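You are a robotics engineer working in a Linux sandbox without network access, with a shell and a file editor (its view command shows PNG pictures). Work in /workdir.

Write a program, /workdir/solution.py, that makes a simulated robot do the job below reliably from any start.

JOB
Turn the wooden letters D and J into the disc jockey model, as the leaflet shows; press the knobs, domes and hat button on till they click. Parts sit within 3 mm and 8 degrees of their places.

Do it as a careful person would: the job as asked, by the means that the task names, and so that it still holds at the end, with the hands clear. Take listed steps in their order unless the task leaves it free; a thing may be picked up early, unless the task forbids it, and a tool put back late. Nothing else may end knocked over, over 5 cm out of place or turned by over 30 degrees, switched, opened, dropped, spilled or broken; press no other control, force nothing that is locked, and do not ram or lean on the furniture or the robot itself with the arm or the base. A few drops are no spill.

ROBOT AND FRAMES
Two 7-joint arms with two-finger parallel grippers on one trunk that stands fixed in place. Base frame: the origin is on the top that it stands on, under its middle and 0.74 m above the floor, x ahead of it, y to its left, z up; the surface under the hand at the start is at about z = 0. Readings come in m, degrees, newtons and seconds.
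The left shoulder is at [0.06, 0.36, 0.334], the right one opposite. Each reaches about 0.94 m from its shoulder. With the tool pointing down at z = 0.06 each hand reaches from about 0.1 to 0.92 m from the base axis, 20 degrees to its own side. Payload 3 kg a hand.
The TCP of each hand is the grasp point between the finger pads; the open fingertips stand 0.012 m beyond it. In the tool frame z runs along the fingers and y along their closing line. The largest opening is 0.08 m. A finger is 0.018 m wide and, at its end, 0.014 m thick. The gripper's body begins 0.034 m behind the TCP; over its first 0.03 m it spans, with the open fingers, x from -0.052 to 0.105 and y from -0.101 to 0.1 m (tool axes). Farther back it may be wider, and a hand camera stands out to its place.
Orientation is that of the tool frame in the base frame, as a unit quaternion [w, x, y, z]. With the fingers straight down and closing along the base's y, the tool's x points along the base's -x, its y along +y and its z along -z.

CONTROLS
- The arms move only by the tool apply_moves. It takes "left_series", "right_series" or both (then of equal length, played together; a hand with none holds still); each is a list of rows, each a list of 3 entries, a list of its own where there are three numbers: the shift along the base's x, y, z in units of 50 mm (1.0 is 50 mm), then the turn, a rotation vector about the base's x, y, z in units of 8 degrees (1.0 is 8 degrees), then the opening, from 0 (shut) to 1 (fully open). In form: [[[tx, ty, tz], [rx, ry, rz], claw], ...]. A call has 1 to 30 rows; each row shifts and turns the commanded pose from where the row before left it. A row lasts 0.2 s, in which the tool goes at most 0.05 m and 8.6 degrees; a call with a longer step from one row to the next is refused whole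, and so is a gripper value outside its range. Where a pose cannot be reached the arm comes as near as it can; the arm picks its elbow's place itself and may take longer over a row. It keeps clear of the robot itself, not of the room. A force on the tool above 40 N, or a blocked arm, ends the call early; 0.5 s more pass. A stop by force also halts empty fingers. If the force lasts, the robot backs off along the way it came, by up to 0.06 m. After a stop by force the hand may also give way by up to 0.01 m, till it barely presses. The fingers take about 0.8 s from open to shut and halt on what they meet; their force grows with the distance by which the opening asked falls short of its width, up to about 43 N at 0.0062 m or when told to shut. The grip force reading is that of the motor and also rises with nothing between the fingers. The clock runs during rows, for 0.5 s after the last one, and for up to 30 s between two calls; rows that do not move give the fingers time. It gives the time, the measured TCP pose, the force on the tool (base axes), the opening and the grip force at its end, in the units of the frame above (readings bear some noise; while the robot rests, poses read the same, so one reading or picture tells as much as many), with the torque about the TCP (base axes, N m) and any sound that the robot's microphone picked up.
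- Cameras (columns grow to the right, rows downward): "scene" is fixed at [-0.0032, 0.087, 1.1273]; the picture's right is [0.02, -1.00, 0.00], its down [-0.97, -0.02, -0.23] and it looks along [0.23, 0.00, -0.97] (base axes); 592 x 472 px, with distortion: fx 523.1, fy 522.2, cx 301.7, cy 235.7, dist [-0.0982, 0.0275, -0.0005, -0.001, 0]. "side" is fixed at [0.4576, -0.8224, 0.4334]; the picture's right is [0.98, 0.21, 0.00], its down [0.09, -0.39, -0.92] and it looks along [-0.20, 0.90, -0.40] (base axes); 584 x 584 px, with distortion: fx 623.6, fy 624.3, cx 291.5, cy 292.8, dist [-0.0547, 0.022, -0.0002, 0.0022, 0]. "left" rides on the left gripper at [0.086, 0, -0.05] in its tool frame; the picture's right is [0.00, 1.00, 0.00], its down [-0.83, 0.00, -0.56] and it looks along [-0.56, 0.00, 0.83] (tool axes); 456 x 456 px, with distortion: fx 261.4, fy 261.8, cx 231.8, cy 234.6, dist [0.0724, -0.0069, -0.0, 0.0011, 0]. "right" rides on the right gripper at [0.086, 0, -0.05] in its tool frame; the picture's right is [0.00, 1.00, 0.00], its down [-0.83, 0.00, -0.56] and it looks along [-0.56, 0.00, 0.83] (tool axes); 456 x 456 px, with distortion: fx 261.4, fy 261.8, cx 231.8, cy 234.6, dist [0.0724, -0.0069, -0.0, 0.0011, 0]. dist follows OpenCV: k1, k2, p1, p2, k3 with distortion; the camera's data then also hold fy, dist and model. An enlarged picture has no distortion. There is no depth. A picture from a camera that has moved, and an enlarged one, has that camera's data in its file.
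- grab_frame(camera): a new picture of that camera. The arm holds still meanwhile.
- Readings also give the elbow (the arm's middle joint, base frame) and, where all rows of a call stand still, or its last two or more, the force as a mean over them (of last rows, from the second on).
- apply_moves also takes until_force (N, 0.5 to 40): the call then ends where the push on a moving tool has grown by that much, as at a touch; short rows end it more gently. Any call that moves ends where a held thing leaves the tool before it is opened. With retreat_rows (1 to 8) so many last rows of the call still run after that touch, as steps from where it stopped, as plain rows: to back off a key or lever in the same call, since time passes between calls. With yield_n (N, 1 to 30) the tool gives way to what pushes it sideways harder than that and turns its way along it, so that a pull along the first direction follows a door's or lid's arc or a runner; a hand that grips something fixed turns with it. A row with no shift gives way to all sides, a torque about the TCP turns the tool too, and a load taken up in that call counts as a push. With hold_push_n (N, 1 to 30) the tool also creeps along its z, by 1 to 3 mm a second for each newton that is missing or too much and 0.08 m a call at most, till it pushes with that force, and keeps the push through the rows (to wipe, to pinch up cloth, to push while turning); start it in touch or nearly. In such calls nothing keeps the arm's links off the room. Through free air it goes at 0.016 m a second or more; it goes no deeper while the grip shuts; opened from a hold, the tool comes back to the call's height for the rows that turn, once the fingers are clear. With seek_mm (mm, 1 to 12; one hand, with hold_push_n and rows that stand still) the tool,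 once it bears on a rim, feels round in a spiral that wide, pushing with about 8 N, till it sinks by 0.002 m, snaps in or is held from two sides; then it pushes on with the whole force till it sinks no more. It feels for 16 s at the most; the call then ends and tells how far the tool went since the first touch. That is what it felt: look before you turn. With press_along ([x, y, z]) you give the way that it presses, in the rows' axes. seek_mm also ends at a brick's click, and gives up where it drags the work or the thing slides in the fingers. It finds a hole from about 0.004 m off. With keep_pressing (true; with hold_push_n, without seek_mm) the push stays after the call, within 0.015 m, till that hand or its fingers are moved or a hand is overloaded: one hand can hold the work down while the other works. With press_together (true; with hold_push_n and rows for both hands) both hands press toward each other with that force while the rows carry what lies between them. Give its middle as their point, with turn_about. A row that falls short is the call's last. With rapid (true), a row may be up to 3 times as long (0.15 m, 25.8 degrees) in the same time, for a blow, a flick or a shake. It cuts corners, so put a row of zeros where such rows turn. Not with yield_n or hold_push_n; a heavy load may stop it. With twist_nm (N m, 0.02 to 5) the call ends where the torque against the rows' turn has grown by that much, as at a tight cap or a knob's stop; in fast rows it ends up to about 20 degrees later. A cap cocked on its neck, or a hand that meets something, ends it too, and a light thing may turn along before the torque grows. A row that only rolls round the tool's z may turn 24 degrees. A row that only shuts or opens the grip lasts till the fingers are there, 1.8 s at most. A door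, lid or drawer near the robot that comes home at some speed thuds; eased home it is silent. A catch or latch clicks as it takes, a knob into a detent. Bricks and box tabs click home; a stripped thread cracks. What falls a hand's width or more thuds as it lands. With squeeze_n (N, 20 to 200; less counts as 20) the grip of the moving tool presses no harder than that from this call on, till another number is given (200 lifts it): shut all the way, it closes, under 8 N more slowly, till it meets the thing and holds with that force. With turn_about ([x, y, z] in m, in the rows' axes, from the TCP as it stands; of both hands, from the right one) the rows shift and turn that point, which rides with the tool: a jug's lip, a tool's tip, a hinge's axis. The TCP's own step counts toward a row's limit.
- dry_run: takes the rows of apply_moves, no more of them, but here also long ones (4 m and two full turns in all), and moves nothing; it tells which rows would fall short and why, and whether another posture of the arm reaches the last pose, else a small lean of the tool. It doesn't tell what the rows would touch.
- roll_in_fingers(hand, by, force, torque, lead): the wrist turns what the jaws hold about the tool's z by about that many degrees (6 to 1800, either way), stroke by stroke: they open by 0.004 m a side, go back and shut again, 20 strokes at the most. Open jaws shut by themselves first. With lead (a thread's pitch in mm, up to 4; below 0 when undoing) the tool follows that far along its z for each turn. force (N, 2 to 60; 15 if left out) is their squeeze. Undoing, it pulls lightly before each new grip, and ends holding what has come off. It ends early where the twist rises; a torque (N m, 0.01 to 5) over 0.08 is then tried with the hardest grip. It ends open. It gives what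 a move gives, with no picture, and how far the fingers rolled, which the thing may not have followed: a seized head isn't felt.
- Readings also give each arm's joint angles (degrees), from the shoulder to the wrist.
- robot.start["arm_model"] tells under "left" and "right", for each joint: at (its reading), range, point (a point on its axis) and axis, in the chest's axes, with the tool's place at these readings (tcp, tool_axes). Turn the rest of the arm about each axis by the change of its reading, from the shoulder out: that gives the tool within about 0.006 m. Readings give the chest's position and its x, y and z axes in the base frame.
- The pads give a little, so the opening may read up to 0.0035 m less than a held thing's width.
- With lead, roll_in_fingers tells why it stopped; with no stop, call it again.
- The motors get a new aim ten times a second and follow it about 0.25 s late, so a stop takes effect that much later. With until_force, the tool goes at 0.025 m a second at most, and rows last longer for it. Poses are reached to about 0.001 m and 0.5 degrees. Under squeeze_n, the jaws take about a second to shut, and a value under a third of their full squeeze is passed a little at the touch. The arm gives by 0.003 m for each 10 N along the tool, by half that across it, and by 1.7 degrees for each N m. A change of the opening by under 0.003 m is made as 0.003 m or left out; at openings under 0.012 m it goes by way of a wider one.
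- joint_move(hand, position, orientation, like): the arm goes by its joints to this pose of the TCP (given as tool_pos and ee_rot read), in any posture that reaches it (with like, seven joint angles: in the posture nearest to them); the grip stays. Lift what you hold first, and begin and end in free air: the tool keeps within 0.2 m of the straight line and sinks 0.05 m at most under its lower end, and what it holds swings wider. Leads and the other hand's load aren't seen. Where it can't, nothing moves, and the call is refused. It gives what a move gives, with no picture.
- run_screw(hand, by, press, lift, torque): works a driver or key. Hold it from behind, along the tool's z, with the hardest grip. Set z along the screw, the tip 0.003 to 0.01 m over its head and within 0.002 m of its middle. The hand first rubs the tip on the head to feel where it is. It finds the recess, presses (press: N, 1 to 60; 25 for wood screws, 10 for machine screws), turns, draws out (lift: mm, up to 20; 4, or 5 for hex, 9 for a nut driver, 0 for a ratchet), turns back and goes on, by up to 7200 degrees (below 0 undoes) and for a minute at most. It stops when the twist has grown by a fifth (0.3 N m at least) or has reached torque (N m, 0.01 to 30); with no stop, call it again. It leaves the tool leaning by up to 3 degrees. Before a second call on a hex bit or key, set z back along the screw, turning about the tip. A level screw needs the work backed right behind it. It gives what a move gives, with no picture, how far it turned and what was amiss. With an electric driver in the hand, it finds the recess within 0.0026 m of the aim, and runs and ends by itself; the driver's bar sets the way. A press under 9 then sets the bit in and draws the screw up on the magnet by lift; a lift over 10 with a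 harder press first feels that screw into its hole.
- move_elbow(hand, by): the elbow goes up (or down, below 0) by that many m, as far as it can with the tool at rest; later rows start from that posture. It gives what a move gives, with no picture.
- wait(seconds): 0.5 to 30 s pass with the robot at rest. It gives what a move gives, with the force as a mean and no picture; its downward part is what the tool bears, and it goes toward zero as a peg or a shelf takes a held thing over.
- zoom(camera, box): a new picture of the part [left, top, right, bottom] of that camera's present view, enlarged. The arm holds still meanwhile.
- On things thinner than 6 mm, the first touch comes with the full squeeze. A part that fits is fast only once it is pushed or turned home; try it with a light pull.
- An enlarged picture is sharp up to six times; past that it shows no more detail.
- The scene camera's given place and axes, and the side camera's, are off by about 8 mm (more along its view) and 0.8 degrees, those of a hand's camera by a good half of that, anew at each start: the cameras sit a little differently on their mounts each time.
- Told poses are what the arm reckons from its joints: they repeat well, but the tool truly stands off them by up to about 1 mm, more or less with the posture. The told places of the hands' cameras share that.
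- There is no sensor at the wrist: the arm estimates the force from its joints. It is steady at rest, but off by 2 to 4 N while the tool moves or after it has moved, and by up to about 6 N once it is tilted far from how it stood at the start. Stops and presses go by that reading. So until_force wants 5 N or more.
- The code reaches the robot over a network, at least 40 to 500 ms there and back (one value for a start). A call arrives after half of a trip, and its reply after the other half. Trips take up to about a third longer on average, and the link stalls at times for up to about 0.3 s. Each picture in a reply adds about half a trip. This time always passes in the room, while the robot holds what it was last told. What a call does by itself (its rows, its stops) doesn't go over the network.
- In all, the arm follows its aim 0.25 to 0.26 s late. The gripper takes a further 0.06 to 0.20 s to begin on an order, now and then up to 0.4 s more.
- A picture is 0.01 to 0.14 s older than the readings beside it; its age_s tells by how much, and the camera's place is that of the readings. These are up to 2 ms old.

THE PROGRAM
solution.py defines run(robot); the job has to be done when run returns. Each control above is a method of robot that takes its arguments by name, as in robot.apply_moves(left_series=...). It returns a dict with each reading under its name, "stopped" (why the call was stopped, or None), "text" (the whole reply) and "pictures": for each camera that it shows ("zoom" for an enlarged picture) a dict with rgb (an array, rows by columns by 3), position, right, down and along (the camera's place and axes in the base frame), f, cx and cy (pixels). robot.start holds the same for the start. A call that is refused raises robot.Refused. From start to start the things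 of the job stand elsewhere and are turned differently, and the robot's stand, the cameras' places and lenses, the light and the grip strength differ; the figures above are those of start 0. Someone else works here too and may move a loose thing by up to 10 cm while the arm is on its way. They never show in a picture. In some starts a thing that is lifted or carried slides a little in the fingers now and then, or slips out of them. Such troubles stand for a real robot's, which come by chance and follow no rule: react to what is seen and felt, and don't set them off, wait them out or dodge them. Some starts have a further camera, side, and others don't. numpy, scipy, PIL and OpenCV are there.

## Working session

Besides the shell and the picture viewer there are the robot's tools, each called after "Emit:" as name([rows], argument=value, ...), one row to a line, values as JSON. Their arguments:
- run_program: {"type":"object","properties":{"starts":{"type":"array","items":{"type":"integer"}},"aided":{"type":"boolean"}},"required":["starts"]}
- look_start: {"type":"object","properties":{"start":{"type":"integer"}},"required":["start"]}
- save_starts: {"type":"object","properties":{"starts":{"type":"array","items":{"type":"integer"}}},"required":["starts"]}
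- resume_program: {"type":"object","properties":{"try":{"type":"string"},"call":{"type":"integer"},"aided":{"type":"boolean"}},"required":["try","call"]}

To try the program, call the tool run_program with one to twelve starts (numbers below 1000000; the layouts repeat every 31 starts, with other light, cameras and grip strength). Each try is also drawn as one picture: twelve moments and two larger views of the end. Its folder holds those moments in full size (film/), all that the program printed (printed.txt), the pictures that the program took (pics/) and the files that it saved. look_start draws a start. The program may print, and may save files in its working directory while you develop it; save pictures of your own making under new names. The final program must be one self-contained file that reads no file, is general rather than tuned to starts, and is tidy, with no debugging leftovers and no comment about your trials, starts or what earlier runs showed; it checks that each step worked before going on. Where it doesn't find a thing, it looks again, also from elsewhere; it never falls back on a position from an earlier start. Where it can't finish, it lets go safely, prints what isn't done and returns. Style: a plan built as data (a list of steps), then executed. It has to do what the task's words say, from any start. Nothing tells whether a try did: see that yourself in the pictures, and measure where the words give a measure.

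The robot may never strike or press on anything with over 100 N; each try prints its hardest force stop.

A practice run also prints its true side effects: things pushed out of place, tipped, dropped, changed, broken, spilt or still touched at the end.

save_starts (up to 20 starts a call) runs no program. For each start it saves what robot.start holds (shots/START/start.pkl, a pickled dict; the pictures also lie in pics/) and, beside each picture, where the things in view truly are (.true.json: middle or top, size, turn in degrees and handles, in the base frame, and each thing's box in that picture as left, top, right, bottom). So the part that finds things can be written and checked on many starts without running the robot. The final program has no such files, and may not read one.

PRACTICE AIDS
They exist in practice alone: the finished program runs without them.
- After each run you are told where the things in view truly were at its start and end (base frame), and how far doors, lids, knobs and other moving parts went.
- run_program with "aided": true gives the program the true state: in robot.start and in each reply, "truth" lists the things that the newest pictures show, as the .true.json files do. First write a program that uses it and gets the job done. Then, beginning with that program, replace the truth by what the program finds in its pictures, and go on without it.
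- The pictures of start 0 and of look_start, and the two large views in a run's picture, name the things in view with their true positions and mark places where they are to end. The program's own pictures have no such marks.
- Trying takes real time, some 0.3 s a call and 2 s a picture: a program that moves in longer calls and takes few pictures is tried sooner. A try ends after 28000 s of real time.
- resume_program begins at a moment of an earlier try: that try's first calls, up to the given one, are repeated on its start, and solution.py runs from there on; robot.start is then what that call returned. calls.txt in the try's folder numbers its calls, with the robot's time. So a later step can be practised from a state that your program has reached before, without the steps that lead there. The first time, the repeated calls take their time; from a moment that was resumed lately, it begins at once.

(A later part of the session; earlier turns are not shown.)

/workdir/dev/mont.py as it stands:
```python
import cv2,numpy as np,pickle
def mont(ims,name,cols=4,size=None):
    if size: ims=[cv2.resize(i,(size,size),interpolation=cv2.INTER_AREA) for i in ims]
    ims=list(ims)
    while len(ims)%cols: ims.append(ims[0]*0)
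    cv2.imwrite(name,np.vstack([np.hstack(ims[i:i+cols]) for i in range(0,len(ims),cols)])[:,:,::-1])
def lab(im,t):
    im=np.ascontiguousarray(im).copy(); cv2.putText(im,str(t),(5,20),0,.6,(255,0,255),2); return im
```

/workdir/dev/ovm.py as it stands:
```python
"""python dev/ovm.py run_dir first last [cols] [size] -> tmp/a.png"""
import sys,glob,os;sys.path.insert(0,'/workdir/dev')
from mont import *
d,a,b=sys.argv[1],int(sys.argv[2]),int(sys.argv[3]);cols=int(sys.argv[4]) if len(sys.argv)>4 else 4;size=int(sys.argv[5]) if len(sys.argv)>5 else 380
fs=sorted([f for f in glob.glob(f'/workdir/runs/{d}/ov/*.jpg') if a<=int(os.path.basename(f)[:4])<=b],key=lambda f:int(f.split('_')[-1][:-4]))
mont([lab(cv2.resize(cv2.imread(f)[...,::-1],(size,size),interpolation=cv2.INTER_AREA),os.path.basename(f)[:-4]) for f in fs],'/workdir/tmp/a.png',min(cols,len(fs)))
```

```bash
cd /workdir; cp -r src /tmp/src_037; grep -nE "reaching|REACHIN|review|END|TROUBLE" runs/037_start53/log.txt | cut -c1-200 | head -70
```

```text
14:[ 102| 253|  27|77]    examine REACHIN(408,-664,49.9)y-138^70 views 3 share 0.69 colour 0.71 rival 0.90
15:[ 122| 301|  32|82]    examine REACHIN(415,-669,43.7)y168^19 views 5 share 0.45 colour 0.50 rival -59.74
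17:[ 122| 345|  40|82]    examine REACHIN(256,-536,13.1)y-90 views 4 share 0.86 colour 0.97 rival 0.36
150:[ 550|1114| 131|328] TROUBLE front knob Setback('the part is not where it was') 
152:[ 554|1117| 131|331] review [ 0.191 -0.033  0.   ]
200:[ 707|1372| 152|424] == reaching arm 0
201:[ 707|1407| 160|424] take REACHIN(256,-536,13.1)y-90 right cost 3.37 w 10 lean 30 30 
214:[ 752|1461| 162|452]    verify reaching arm [ 0.35  0.48 -1.04] mm [ 1.7 -0.6  0.1] deg views 1 share 0.88 of 93 colour 0.88 rival 0.12
270:[ 952|2062| 254|565] review [0.285 0.16  0.   ]
291:[1045|2213| 265|615] TROUBLE hat button Setback('the left hand met something') 
293:[1050|2220| 265|618] review [ 0.475 -0.282  0.   ]
385:[1333|2677| 301|798]    verify reaching arm [ 0.94 -1.35  3.05] mm [-7.4 -8.  -2. ] deg views 3 share 0.65 of 287 colour 0.87 rival -0.25
386:[1343|2688| 302|803]    verify reaching arm [ 1.38 -0.66  3.67] mm [ -9.6 -11.    0.6] deg views 5 share 0.54 of 562 colour 0.90 rival -0.47
387:[1354|2699| 304|810]    verify reaching arm [-0.22 -0.75  1.91] mm [-7.6 -3.1 -2.3] deg views 7 share 0.42 of 776 colour 0.84 rival -69606219.75
392:[1354|2700| 304|810] review [ 0.353 -0.171  0.   ]
405:[1401|2746| 312|832] review table ['REACHING_ARM']
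415:[1442|2803| 324|876]    examine REACHIN(408,-663,45.2)y-158^67 views 2 share 0.52 colour 0.57 rival 0.84
416:[1442|2804| 325|876]    examine REACHIN(406,-705,25.0)y67^70 views 2 share 0.58 colour 0.44 rival 0.88
417:[1461|2820| 328|880]    examine REACHIN(414,-674,25.8)y153^40 views 4 share 0.37 colour 0.48 rival -33870836.83
418:[1474|2834| 332|884]    examine REACHIN(391,-704,30.2)y-72^79 views 6 share 0.32 colour 0.32 rival -54954812.26
419:[1474|2834| 332|884] == reaching arm 1
420:[1474|2834| 332|884] review table ['REACHING_ARM']
430:[1517|2893| 346|929]    examine REACHIN(415,-668,37.7)y156^55 views 4 share 0.54 colour 0.51 rival 0.76
431:[1517|2897| 349|929]    examine REACHIN(415,-669,35.7)y147^56 views 4 share 0.57 colour 0.51 rival 0.93
432:[1539|2917| 354|933]    examine REACHIN(415,-669,36.5)y152^57 views 6 share 0.45 colour 0.51 rival -0.30
433:[1539|2922| 358|933]    examine REACHIN(395,-708,53.1)y-30^56 views 6 share 0.45 colour 0.34 rival 0.86
434:[1556|2944| 365|937]    examine REACHIN(410,-664,42.2)y-178^57 views 8 share 0.41 colour 0.50 rival -31901799.04
435:[1570|2962| 372|941]    examine REACHIN(395,-709,49.6)y-20^56 views 10 share 0.38 colour 0.35 rival -55558910.12
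436:[1570|2962| 372|941] == reaching arm 6
437:[1570|2962| 372|941] review table ['REACHING_ARM']
447:[1617|3016| 384|985]    examine REACHIN(411,-665,43.4)y-148^78 views 4 share 0.56 colour 0.58 rival 1.00
448:[1634|3033| 388|989]    examine REACHIN(409,-666,36.4)y179^84 views 6 share 0.47 colour 0.58 rival 0.67
449:[1634|3037| 392|989]    examine REACHIN(411,-666,38.2)y176^72 views 6 share 0.45 colour 0.57 rival -1.04
450:[1649|3056| 398|993]    examine REACHIN(405,-710,31.9)y-29^80 views 8 share 0.39 colour 0.36 rival -47234376.13
451:[1664|3075| 405|997]    examine REACHIN(392,-709,43.9)y-14^18 views 10 share 0.32 colour 0.32 rival -96438595.65
452:[1664|3075| 405|997] == reaching arm 11
453:[1664|3075| 405|997] review table ['REACHING_ARM']
464:[1729|3147| 420|1048]    examine REACHIN(412,-668,35.0)y164^73 views 3 share 0.56 colour 0.51 rival 0.93
465:[1753|3164| 423|1055]    examine REACHIN(403,-703,21.8)y-61^81 views 5 share 0.42 colour 0.36 rival -14491468.58
466:[1753|3167| 426|1055]    examine REACHIN(402,-681,19.7)y-79^90 views 5 share 0.44 colour 0.43 rival -5243688.01
467:[1767|3180| 430|1059]    examine REACHIN(391,-699,59.7)y-53^46 views 6 share 0.32 colour 0.27 rival -48147179.63
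468:[1782|3197| 435|1063]    examine REACHIN(392,-707,30.9)y-71^84 views 8 share 0.30 colour 0.32 rival -89831223.37
478:[1800|3215| 439|1070] == reaching arm 16
479:[1800|3215| 439|1070] review table ['REACHING_ARM']
489:[1844|3268| 451|1114]    examine REACHIN(409,-685,22.1)y77^77 views 2 share 0.61 colour 0.63 rival 0.94
490:[1865|3283| 454|1118]    examine REACHIN(405,-665,35.9)y-179^81 views 4 share 0.43 colour 0.57 rival -10422816.02
491:[1865|3285| 457|1118]    examine REACHIN(407,-665,39.2)y-154^79 views 4 share 0.44 colour 0.56 rival -8640682.32
492:[1879|3299| 461|1122]    examine REACHIN(400,-669,32.5)y-77^91 views 6 share 0.36 colour 0.36 rival -45261761.67
493:[1892|3314| 466|1126]    examine REACHIN(400,-709,55.3)y145^136 views 8 share 0.32 colour 0.30 rival -89338650.24
494:[1892|3314| 466|1126] == reaching arm 21
495:[1892|3314| 466|1126] review table ['REACHING_ARM']
505:[1934|3371| 482|1170]    examine REACHIN(408,-696,19.9)y76^73 views 5 share 0.59 colour 0.55 rival 0.81
506:[1959|3391| 486|1174]    examine REACHIN(402,-678,21.8)y-88^86 views 7 share 0.47 colour 0.52 rival -0.84
507:[1959|3395| 490|1174]    examine REACHIN(401,-678,21.9)y-81^87 views 7 share 0.45 colour 0.48 rival -1.54
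508:[1976|3412| 496|1178]    examine REACHIN(400,-670,20.4)y-80^89 views 9 share 0.39 colour 0.48 rival -47158827.16
509:[1990|3428| 503|1182]    examine REACHIN(405,-709,54.8)y95^90 views 11 share 0.33 colour 0.38 rival -97588728.78
523:[2072|3494| 511|1221] END ['reaching arm'] rss 256
```

View /workdir/runs/037_start53/film.png

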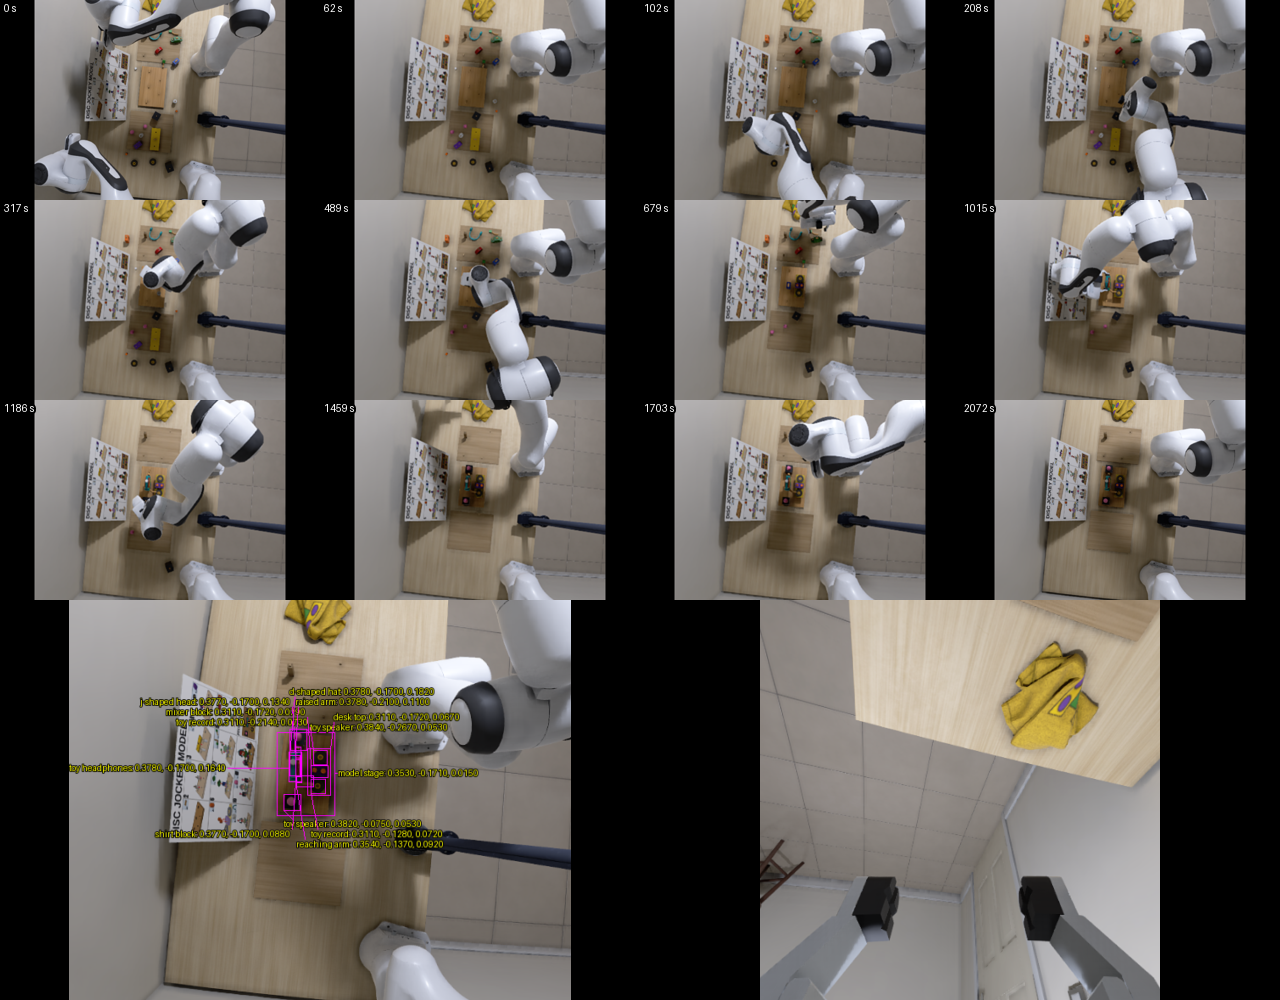

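```bash
cd /workdir && sed -n '200,216p;372,392p' runs/037_start53/log.txt | cut -c1-190; python dev/ovm.py 037_start53 798 810 5 380 2>&1 | tail -2; ls runs/037_start53/ov | tail -22 | tr '\n' ' '
```

```text
[ 707|1372| 152|424] == reaching arm 0
[ 707|1407| 160|424] take REACHIN(256,-536,13.1)y-90 right cost 3.37 w 10 lean 30 30 
[ 723|1417| 161|429]    watch [0.03 0.   0.29] mm [ 0.1 -0.1  0.4] deg share 0.97 last 0.97 of 135 sd [0.35 0.31 0.62]
[ 727|1419| 161|431]    watch [-0.01  0.12  0.39] mm [0.2 0.2 0.4] deg share 0.96 last 0.94 of 99 sd [0.25 0.22 0.43]
[ 729|1422| 161|433]    watch [-0.    0.14  0.48] mm [0.2 0.2 0.4] deg share 0.96 last 0.96 of 107 sd [0.21 0.18 0.32]
[ 731|1423| 161|434]    miss [-0.57 -0.41  0.49] mm [-0.1  0.2  0.1] deg width 8.7 force 29 [2.  0.2 3.2]
[ 734|1428| 161|437]    load [ 0.04 -0.3  -0.97] mm [-0.2 -1.6  0.2] deg firm 0.95 slid 0.72 got 0.95 of 73
[ 739|1436| 161|441]    load [ 0.06 -0.36 -0.94] mm [-0.1 -1.5  0.2] deg firm 0.91 slid 0.80 got 0.91 of 70
[ 739|1437| 161|441]    watch [ 1.34 -0.35 -0.39] mm [-0.1  0.1 -0.1] deg share 0.93 last 0.93 of 563 sd [0.41 0.4  0.48]
[ 741|1439| 161|443]    load [ 0.18 -0.35 -0.96] mm [-0.  -1.4  0.3] deg firm 0.92 slid 0.71 got 0.92 of 70
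[ 741|1440| 162|443]    watch [ 1.55 -0.52 -0.45] mm [-0.   0.3 -0.1] deg share 0.93 last 0.94 of 423 sd [0.31 0.3  0.36]
[ 743|1443| 162|445]    load [ 0.25 -0.37 -1.06] mm [-0.1 -1.5  0.3] deg firm 0.91 slid 0.69 got 0.91 of 70
[ 743|1444| 162|445]    watch [ 1.73 -0.61 -0.59] mm [ 0.1  0.4 -0.1] deg share 0.92 last 0.89 of 315 sd [0.25 0.24 0.29]
[ 746|1452| 162|447]    push 9 False [-0.32  0.8  -2.97] mm [-0.4 -0.1  0.1] deg [-0.1  2.9  3.3] []
[ 752|1461| 162|452]    verify reaching arm [ 0.35  0.48 -1.04] mm [ 1.7 -0.6  0.1] deg views 1 share 0.88 of 93 colour 0.88 rival 0.12
[ 752|1461| 162|452] == raised arm 0
[ 752|1496| 170|452] take RAISED_(302,-320,21.2)y87^38 left cost 2.19 w 18 lean 23 15 
[1294|2574| 298|775]    watch [-1.58  0.44  0.06] mm [-0.  -0.1 -0.1] deg share 0.93 last 0.94 of 185 sd [0.23 0.24 0.27]
[1296|2576| 298|777]    load [-0.18 -0.05  0.28] mm [0.2 0.3 0. ] deg firm 0.87 slid 0.87 got 0.87 of 69
[1296|2577| 298|777]    watch [-1.54  0.57  0.08] mm [-0.1 -0.1 -0.1] deg share 0.93 last 0.93 of 117 sd [0.18 0.19 0.21]
[1299|2583| 298|779]    push 9 True [ 0.21 -0.26  5.82] mm [-0.   0.   0.2] deg [0.6 0.8 0.8] ['hardest press of base, trunk or arm so far: 46 N', 'stops so far: 1']
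[1305|2619| 298|780]    wiggle [-0.1  -0.1   0.21] [ 0.9 -0.2  0.6]
[1308|2633| 298|782]    push 9 True [-0.1   0.1   1.52] mm [0. 0. 0.] deg [ 1.5 -0.8  1.1] ['hardest press of base, trunk or arm so far: 46 N', 'stops so far: 1']
[1309|2643| 298|783]    push 18 False [ 0.3  -0.2   0.01] mm [-0.1  0.1 -0.1] deg [-1.8  2.4 13.1] ['heard: snap', 'hardest press of base, trunk or arm so far: 46 N', 'stops so far: 1']
[1314|2658| 298|788]    verify right dome [ 0.14 -0.22  0.71] mm [-0.8  0.5  0. ] deg views 1 share 0.88 of 102 colour 0.99 rival 0.00
[1333|2675| 300|798]    model [-0.51 -1.27  0.28] mm [-0.   0.  -0.3] deg share 0.81 of 8980
[1333|2676| 300|798]    verify right dome [-0.48 -0.33  1.01] mm [-2.3  0.2  0.5] deg views 3 share 0.91 of 303 colour 0.97 rival 0.00
[1333|2676| 300|798]    verify left dome [0.21 0.31 1.2 ] mm [ 1.6 -2.3 -0.3] deg views 2 share 0.91 of 216 colour 1.00 rival 0.00
[1333|2676| 301|798]    verify hat button [0.34 0.59 0.23] mm [-0.4 -0.3 -0.7] deg views 3 share 0.90 of 241 colour 0.99 rival 0.00
[1333|2677| 301|798]    verify raised arm [-0.14  0.76  0.56] mm [ 4.1  0.2 -0.5] deg views 3 share 0.90 of 222 colour 0.90 rival 0.10
[1333|2677| 301|798]    verify reaching arm [ 0.94 -1.35  3.05] mm [-7.4 -8.  -2. ] deg views 3 share 0.65 of 287 colour 0.87 rival -0.25
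[1343|2688| 302|803]    verify reaching arm [ 1.38 -0.66  3.67] mm [ -9.6 -11.    0.6] deg views 5 share 0.54 of 562 colour 0.90 rival -0.47
[1354|2699| 304|810]    verify reaching arm [-0.22 -0.75  1.91] mm [-7.6 -3.1 -2.3] deg views 7 share 0.42 of 776 colour 0.84 rival -69606219.75
[1354|2699| 304|810]    verify front knob [ 0.11 -0.6   0.37] mm [-0.4 -0.2 -0.3] deg views 3 share 0.85 of 242 colour 0.74 rival 0.00
[1354|2699| 304|810]    verify rear knob [-0.09 -0.26  1.04] mm [ 1.1  0.7 -0.4] deg views 2 share 0.92 of 168 colour 0.70 rival 0.00
[1354|2699| 304|810]    verify right record [-0.22  0.5   0.01] mm [ 1.6  0.2 -0.3] deg views 2 share 0.81 of 366 colour 0.76 rival 0.00
[1354|2700| 304|810]    verify left record [ 0.3  -0.19 -0.51] mm [ 0.2 -1.4  0.6] deg views 3 share 0.78 of 562 colour 0.67 rival 0.00
[1354|2700| 304|810] review [ 0.353 -0.171  0.   ]
1190_318.jpg 1190_318.pkl 1190_319.jpg 1190_319.pkl 1190_320.jpg 1190_320.pkl 1190_321.jpg 1190_321.pkl 1190_322.jpg 1190_322.pkl 1190_323.jpg 1190_323.pkl 1198_324.jpg 1198_324.pkl 1205_325.jpg 1205_325.pkl 1205_326.jpg 1205_326.pkl 1211_327.jpg 1211_327.pkl 1219_328.jpg 1219_328.pkl 
```

View /workdir/tmp/a.png

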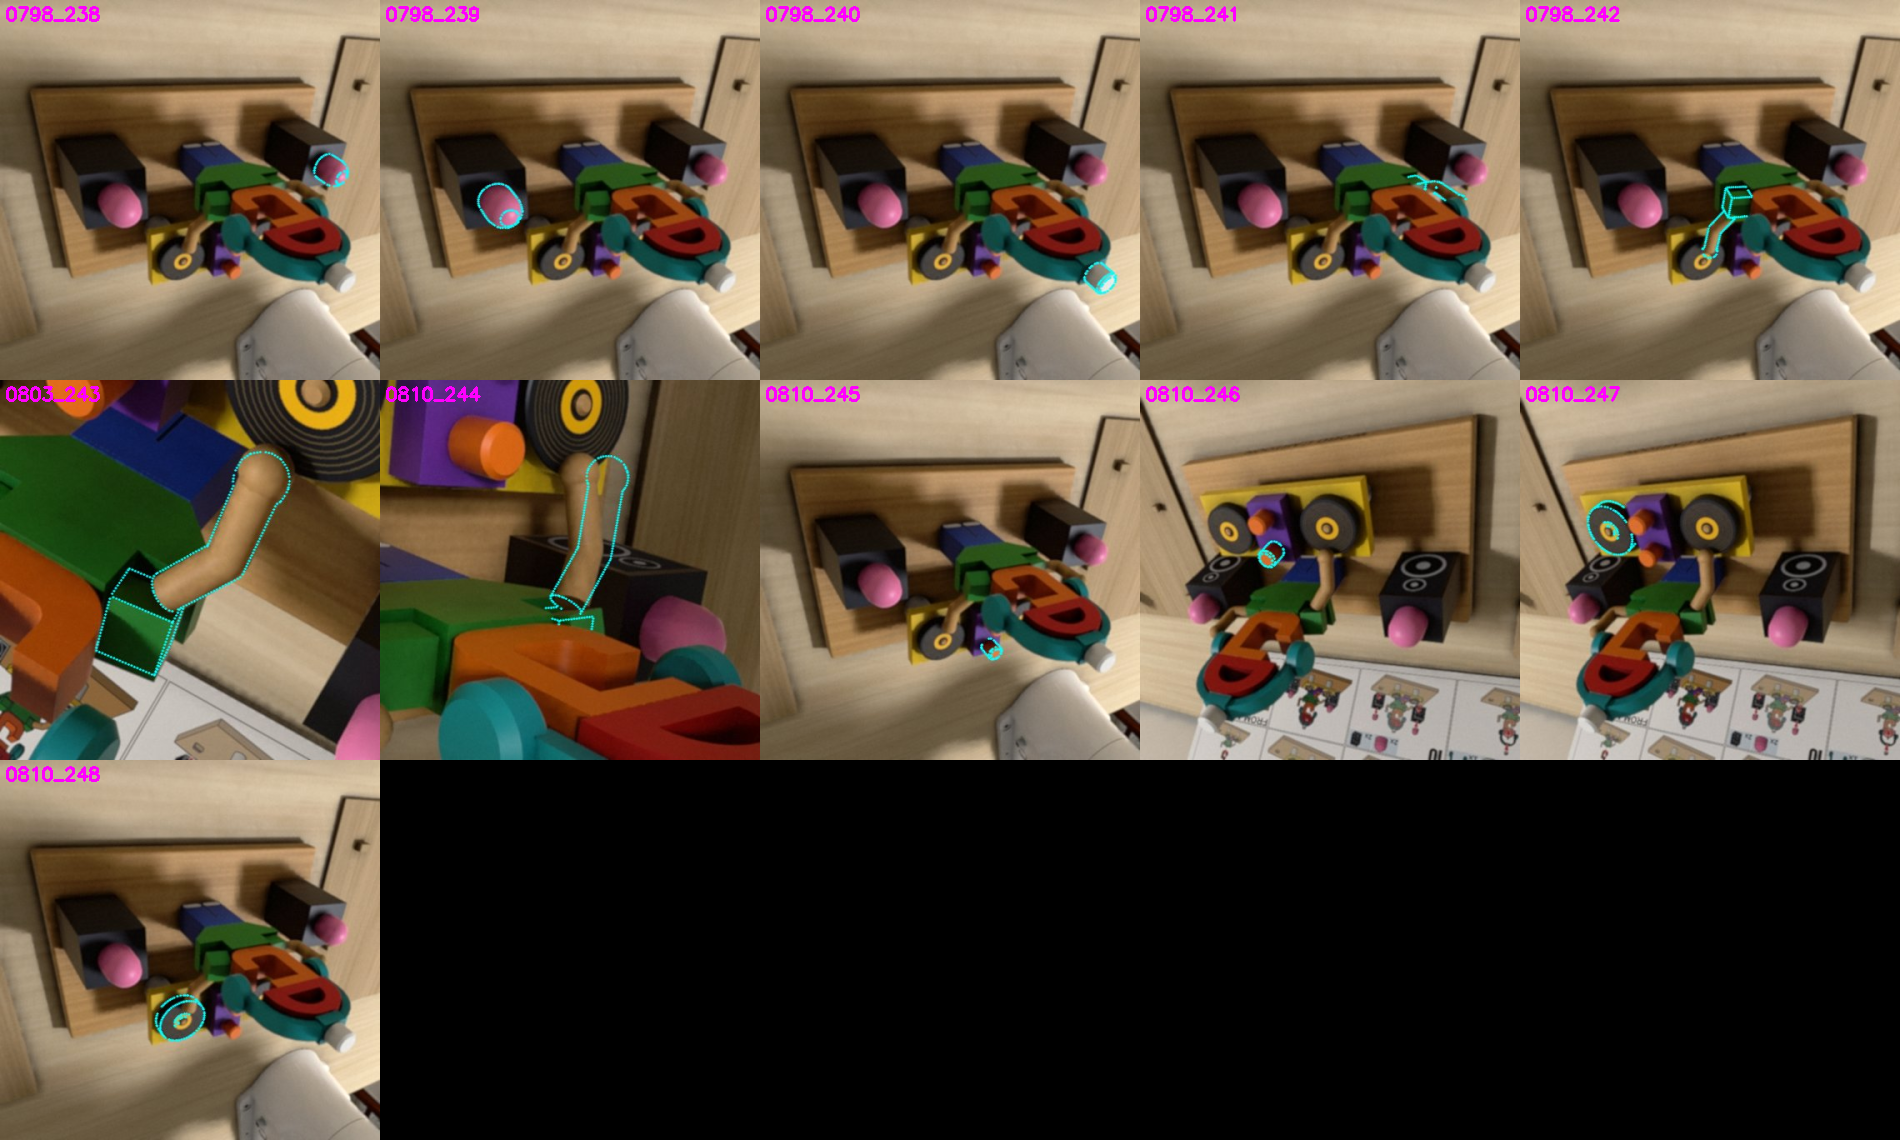

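```bash
cd /workdir && sed -n '216,300p' runs/037_start53/log.txt | grep -vE "   load|   watch" | cut -c1-250; grep -n "hardest press" -m1 runs/037_start*/log.txt | cut -c1-260; grep -n -i "press of" -m2 runs/037_start53/calls.txt | cut -c1-300; ls runs/037_start53
```

```text
[ 752|1496| 170|452] take RAISED_(302,-320,21.2)y87^38 left cost 2.19 w 18 lean 23 15 
[ 779|1517| 170|464]    miss [ 0.56  0.19 -0.13] mm [-0.1  0.1 -0. ] deg width 17.7 force 29 [-0.3 -0.2  0.8]
[ 798|1557| 172|479]    push 9 False [ 0.42 -1.79 -0.03] mm [-0.3 -0.2  0.2] deg [-1.4  0.2  7.3] []
[ 804|1568| 172|484]    verify raised arm [0.6  0.11 0.44] mm [1.9 0.2 0.9] deg views 1 share 0.90 of 85 colour 0.98 rival -0.09
[ 804|1568| 172|484] == J head 0
[ 804|1581| 175|484] take HEAD(546,-459,28.7)y95 right cost 0.67 w 20 lean 0 0 
[ 821|1594| 175|495]    miss [-0.64  0.49 -0.47] mm [-0.1 -0.3  0.3] deg width 19.2 force 29 [ 1.6 -0.5  2.5]
[ 839|1619| 176|509]    push 9 True [0.55 0.41 1.85] mm [ 0.   0.1 -0.1] deg [0.2 0.7 0.5] []
[ 843|1624| 176|513]    verify J head [-0.12 -0.22  1.7 ] mm [-0.  0. -0.] deg views 1 share 0.97 of 199 colour 0.83 rival 0.33
[ 843|1624| 176|513] == D hat 0
[ 843|1628| 178|513] take HAT(339,-405,29.2)y47 left cost 1.18 w 20 lean 15 15 
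[ 862|1642| 178|525]    miss [-0.49  0.24 -0.35] mm [-0.2  0.   0.1] deg width 19.8 force 29 [1.3 0.3 1.6]
[ 877|1675| 179|538]    push 9 False [ 0.56 -0.73  0.37] mm [ 0.1  0.1 -0.1] deg [-1.6  1.   8.3] []
[ 883|1686| 179|543]    verify D hat [ 0.59 -0.08  0.06] mm [ 0.2  0.  -0.1] deg views 1 share 0.99 of 152 colour 0.91 rival 0.00
[ 883|1686| 179|543] == headphones 0
[ 883|2004| 253|543] take HEADPHO(377,-508,16.6)y-18^94 right cost 6.43 w 68 lean 10 10 aside
[ 928|2033| 253|553]    miss [1.02 0.1  0.13] mm [-0.   0.1 -0.1] deg width 67.4 force 29 [2.2 0.4 0.9]
[ 947|2058| 254|562]    push 5 True [ 0.26 -0.42 -0.01] mm [-0.  0.  0.] deg [0.5 0.  0. ] []
[ 952|2062| 254|565] == headphones 1
[ 952|2062| 254|565] review [0.285 0.16  0.   ]
[ 968|2080| 256|573]    examine HEADPHO(286,160,16.8)y90^95 views 3 share 0.91 colour 0.96 rival -0.04
[ 968|2088| 257|573] take HEADPHO(286,160,16.8)y90^95 right cost 2.80 w 68 lean 35 60 
[ 992|2107| 258|585]    miss [ 0.22  0.46 -0.17] mm [0.3 0.4 0.2] deg width 67.4 force 29 [-0.4  2.5  1.3]
[1014|2149| 259|599]    push 9 False [ 0.5  -0.15 -0.45] mm [ 0.2  0.2 -0. ] deg [0.6 0.3 8.2] []
[1020|2160| 259|604]    verify headphones [-0.07 -0.1  -0.52] mm [-0.  -0.7  0.1] deg views 1 share 0.90 of 372 colour 0.88 rival 0.00
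[1020|2160| 259|604] == hat button 0
[1020|2183| 263|604] take BUTTON(474,-276,6.5)y-154^3 left cost 1.24 w 15 lean 0 0 
[1045|2213| 265|615]    stopped left stopped in row 9 (left hand): the arm was blocked (forearm on something outside); the commanded pose is now the measured one [ 0.475 -0.282  0.034] [0.2 2.  1.1] [-0.54  1.27 -0.78 -1.1   0.87  2.08 -1.38]
[1045|2213| 265|615] TROUBLE hat button Setback('the left hand met something') 
[1045|2213| 265|615] == hat button 1
[1050|2220| 265|618] review [ 0.475 -0.282  0.   ]
[1069|2236| 266|626]    model [-0.56  0.42 -0.23] mm [0.  0.  0.3] deg share 0.79 of 2965
[1069|2238| 266|626]    verify raised arm [0.21 0.35 0.61] mm [ 4.1  0.5 -0.4] deg views 2 share 0.81 of 228 colour 0.91 rival 0.19
[1069|2239| 266|626]    verify front knob [0.3  0.78 0.05] mm [ 4.  -0.7  0.2] deg views 1 share 0.63 of 46 colour 1.00 rival 0.00
[1076|2246| 267|631]    verify front knob [ 1.   -0.72  0.33] mm [-0.3 -1.2  0.7] deg views 3 share 0.89 of 196 colour 0.92 rival 0.00
[1076|2247| 267|631]    verify right record [ 0.21  0.28 -0.43] mm [-2.6  0.   0.2] deg views 1 share 0.60 of 118 colour 0.69 rival 0.00
[1082|2255| 267|635]    verify right record [ 0.68 -0.55 -0.58] mm [1.1 0.7 0.4] deg views 3 share 0.79 of 487 colour 0.79 rival 0.00
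[1082|2259| 268|635]    examine BUTTON(473,-276,6.7)y-33^3 views 3 share 0.81 colour 0.72 rival 0.80
runs/037_start53/log.txt:314:[1129|2318| 274|665]    push 9 True [1.28 0.44 0.89] mm [-0.1  0.2 -0.1] deg [0.5 0.2 0.4] ['heard: snap', 'hardest press of base, trunk or arm so far: 46 N', 'stops so far: 1']
calls.txt
cp_s0.pkl
cp_s1.pkl
cp_s10.pkl
cp_s11.pkl
cp_s12.pkl
cp_s13.pkl
cp_s14.pkl
cp_s15.pkl
cp_s16.pkl
cp_s17.pkl
cp_s18.pkl
cp_s19.pkl
cp_s2.pkl
cp_s3.pkl
cp_s4.pkl
cp_s5.pkl
cp_s6.pkl
cp_s7.pkl
cp_s8.pkl
cp_s9.pkl
cp_stock.pkl
film
film.png
log.txt
moves.pkl
ov
pics
printed.txt
solution.py
start.pkl
```

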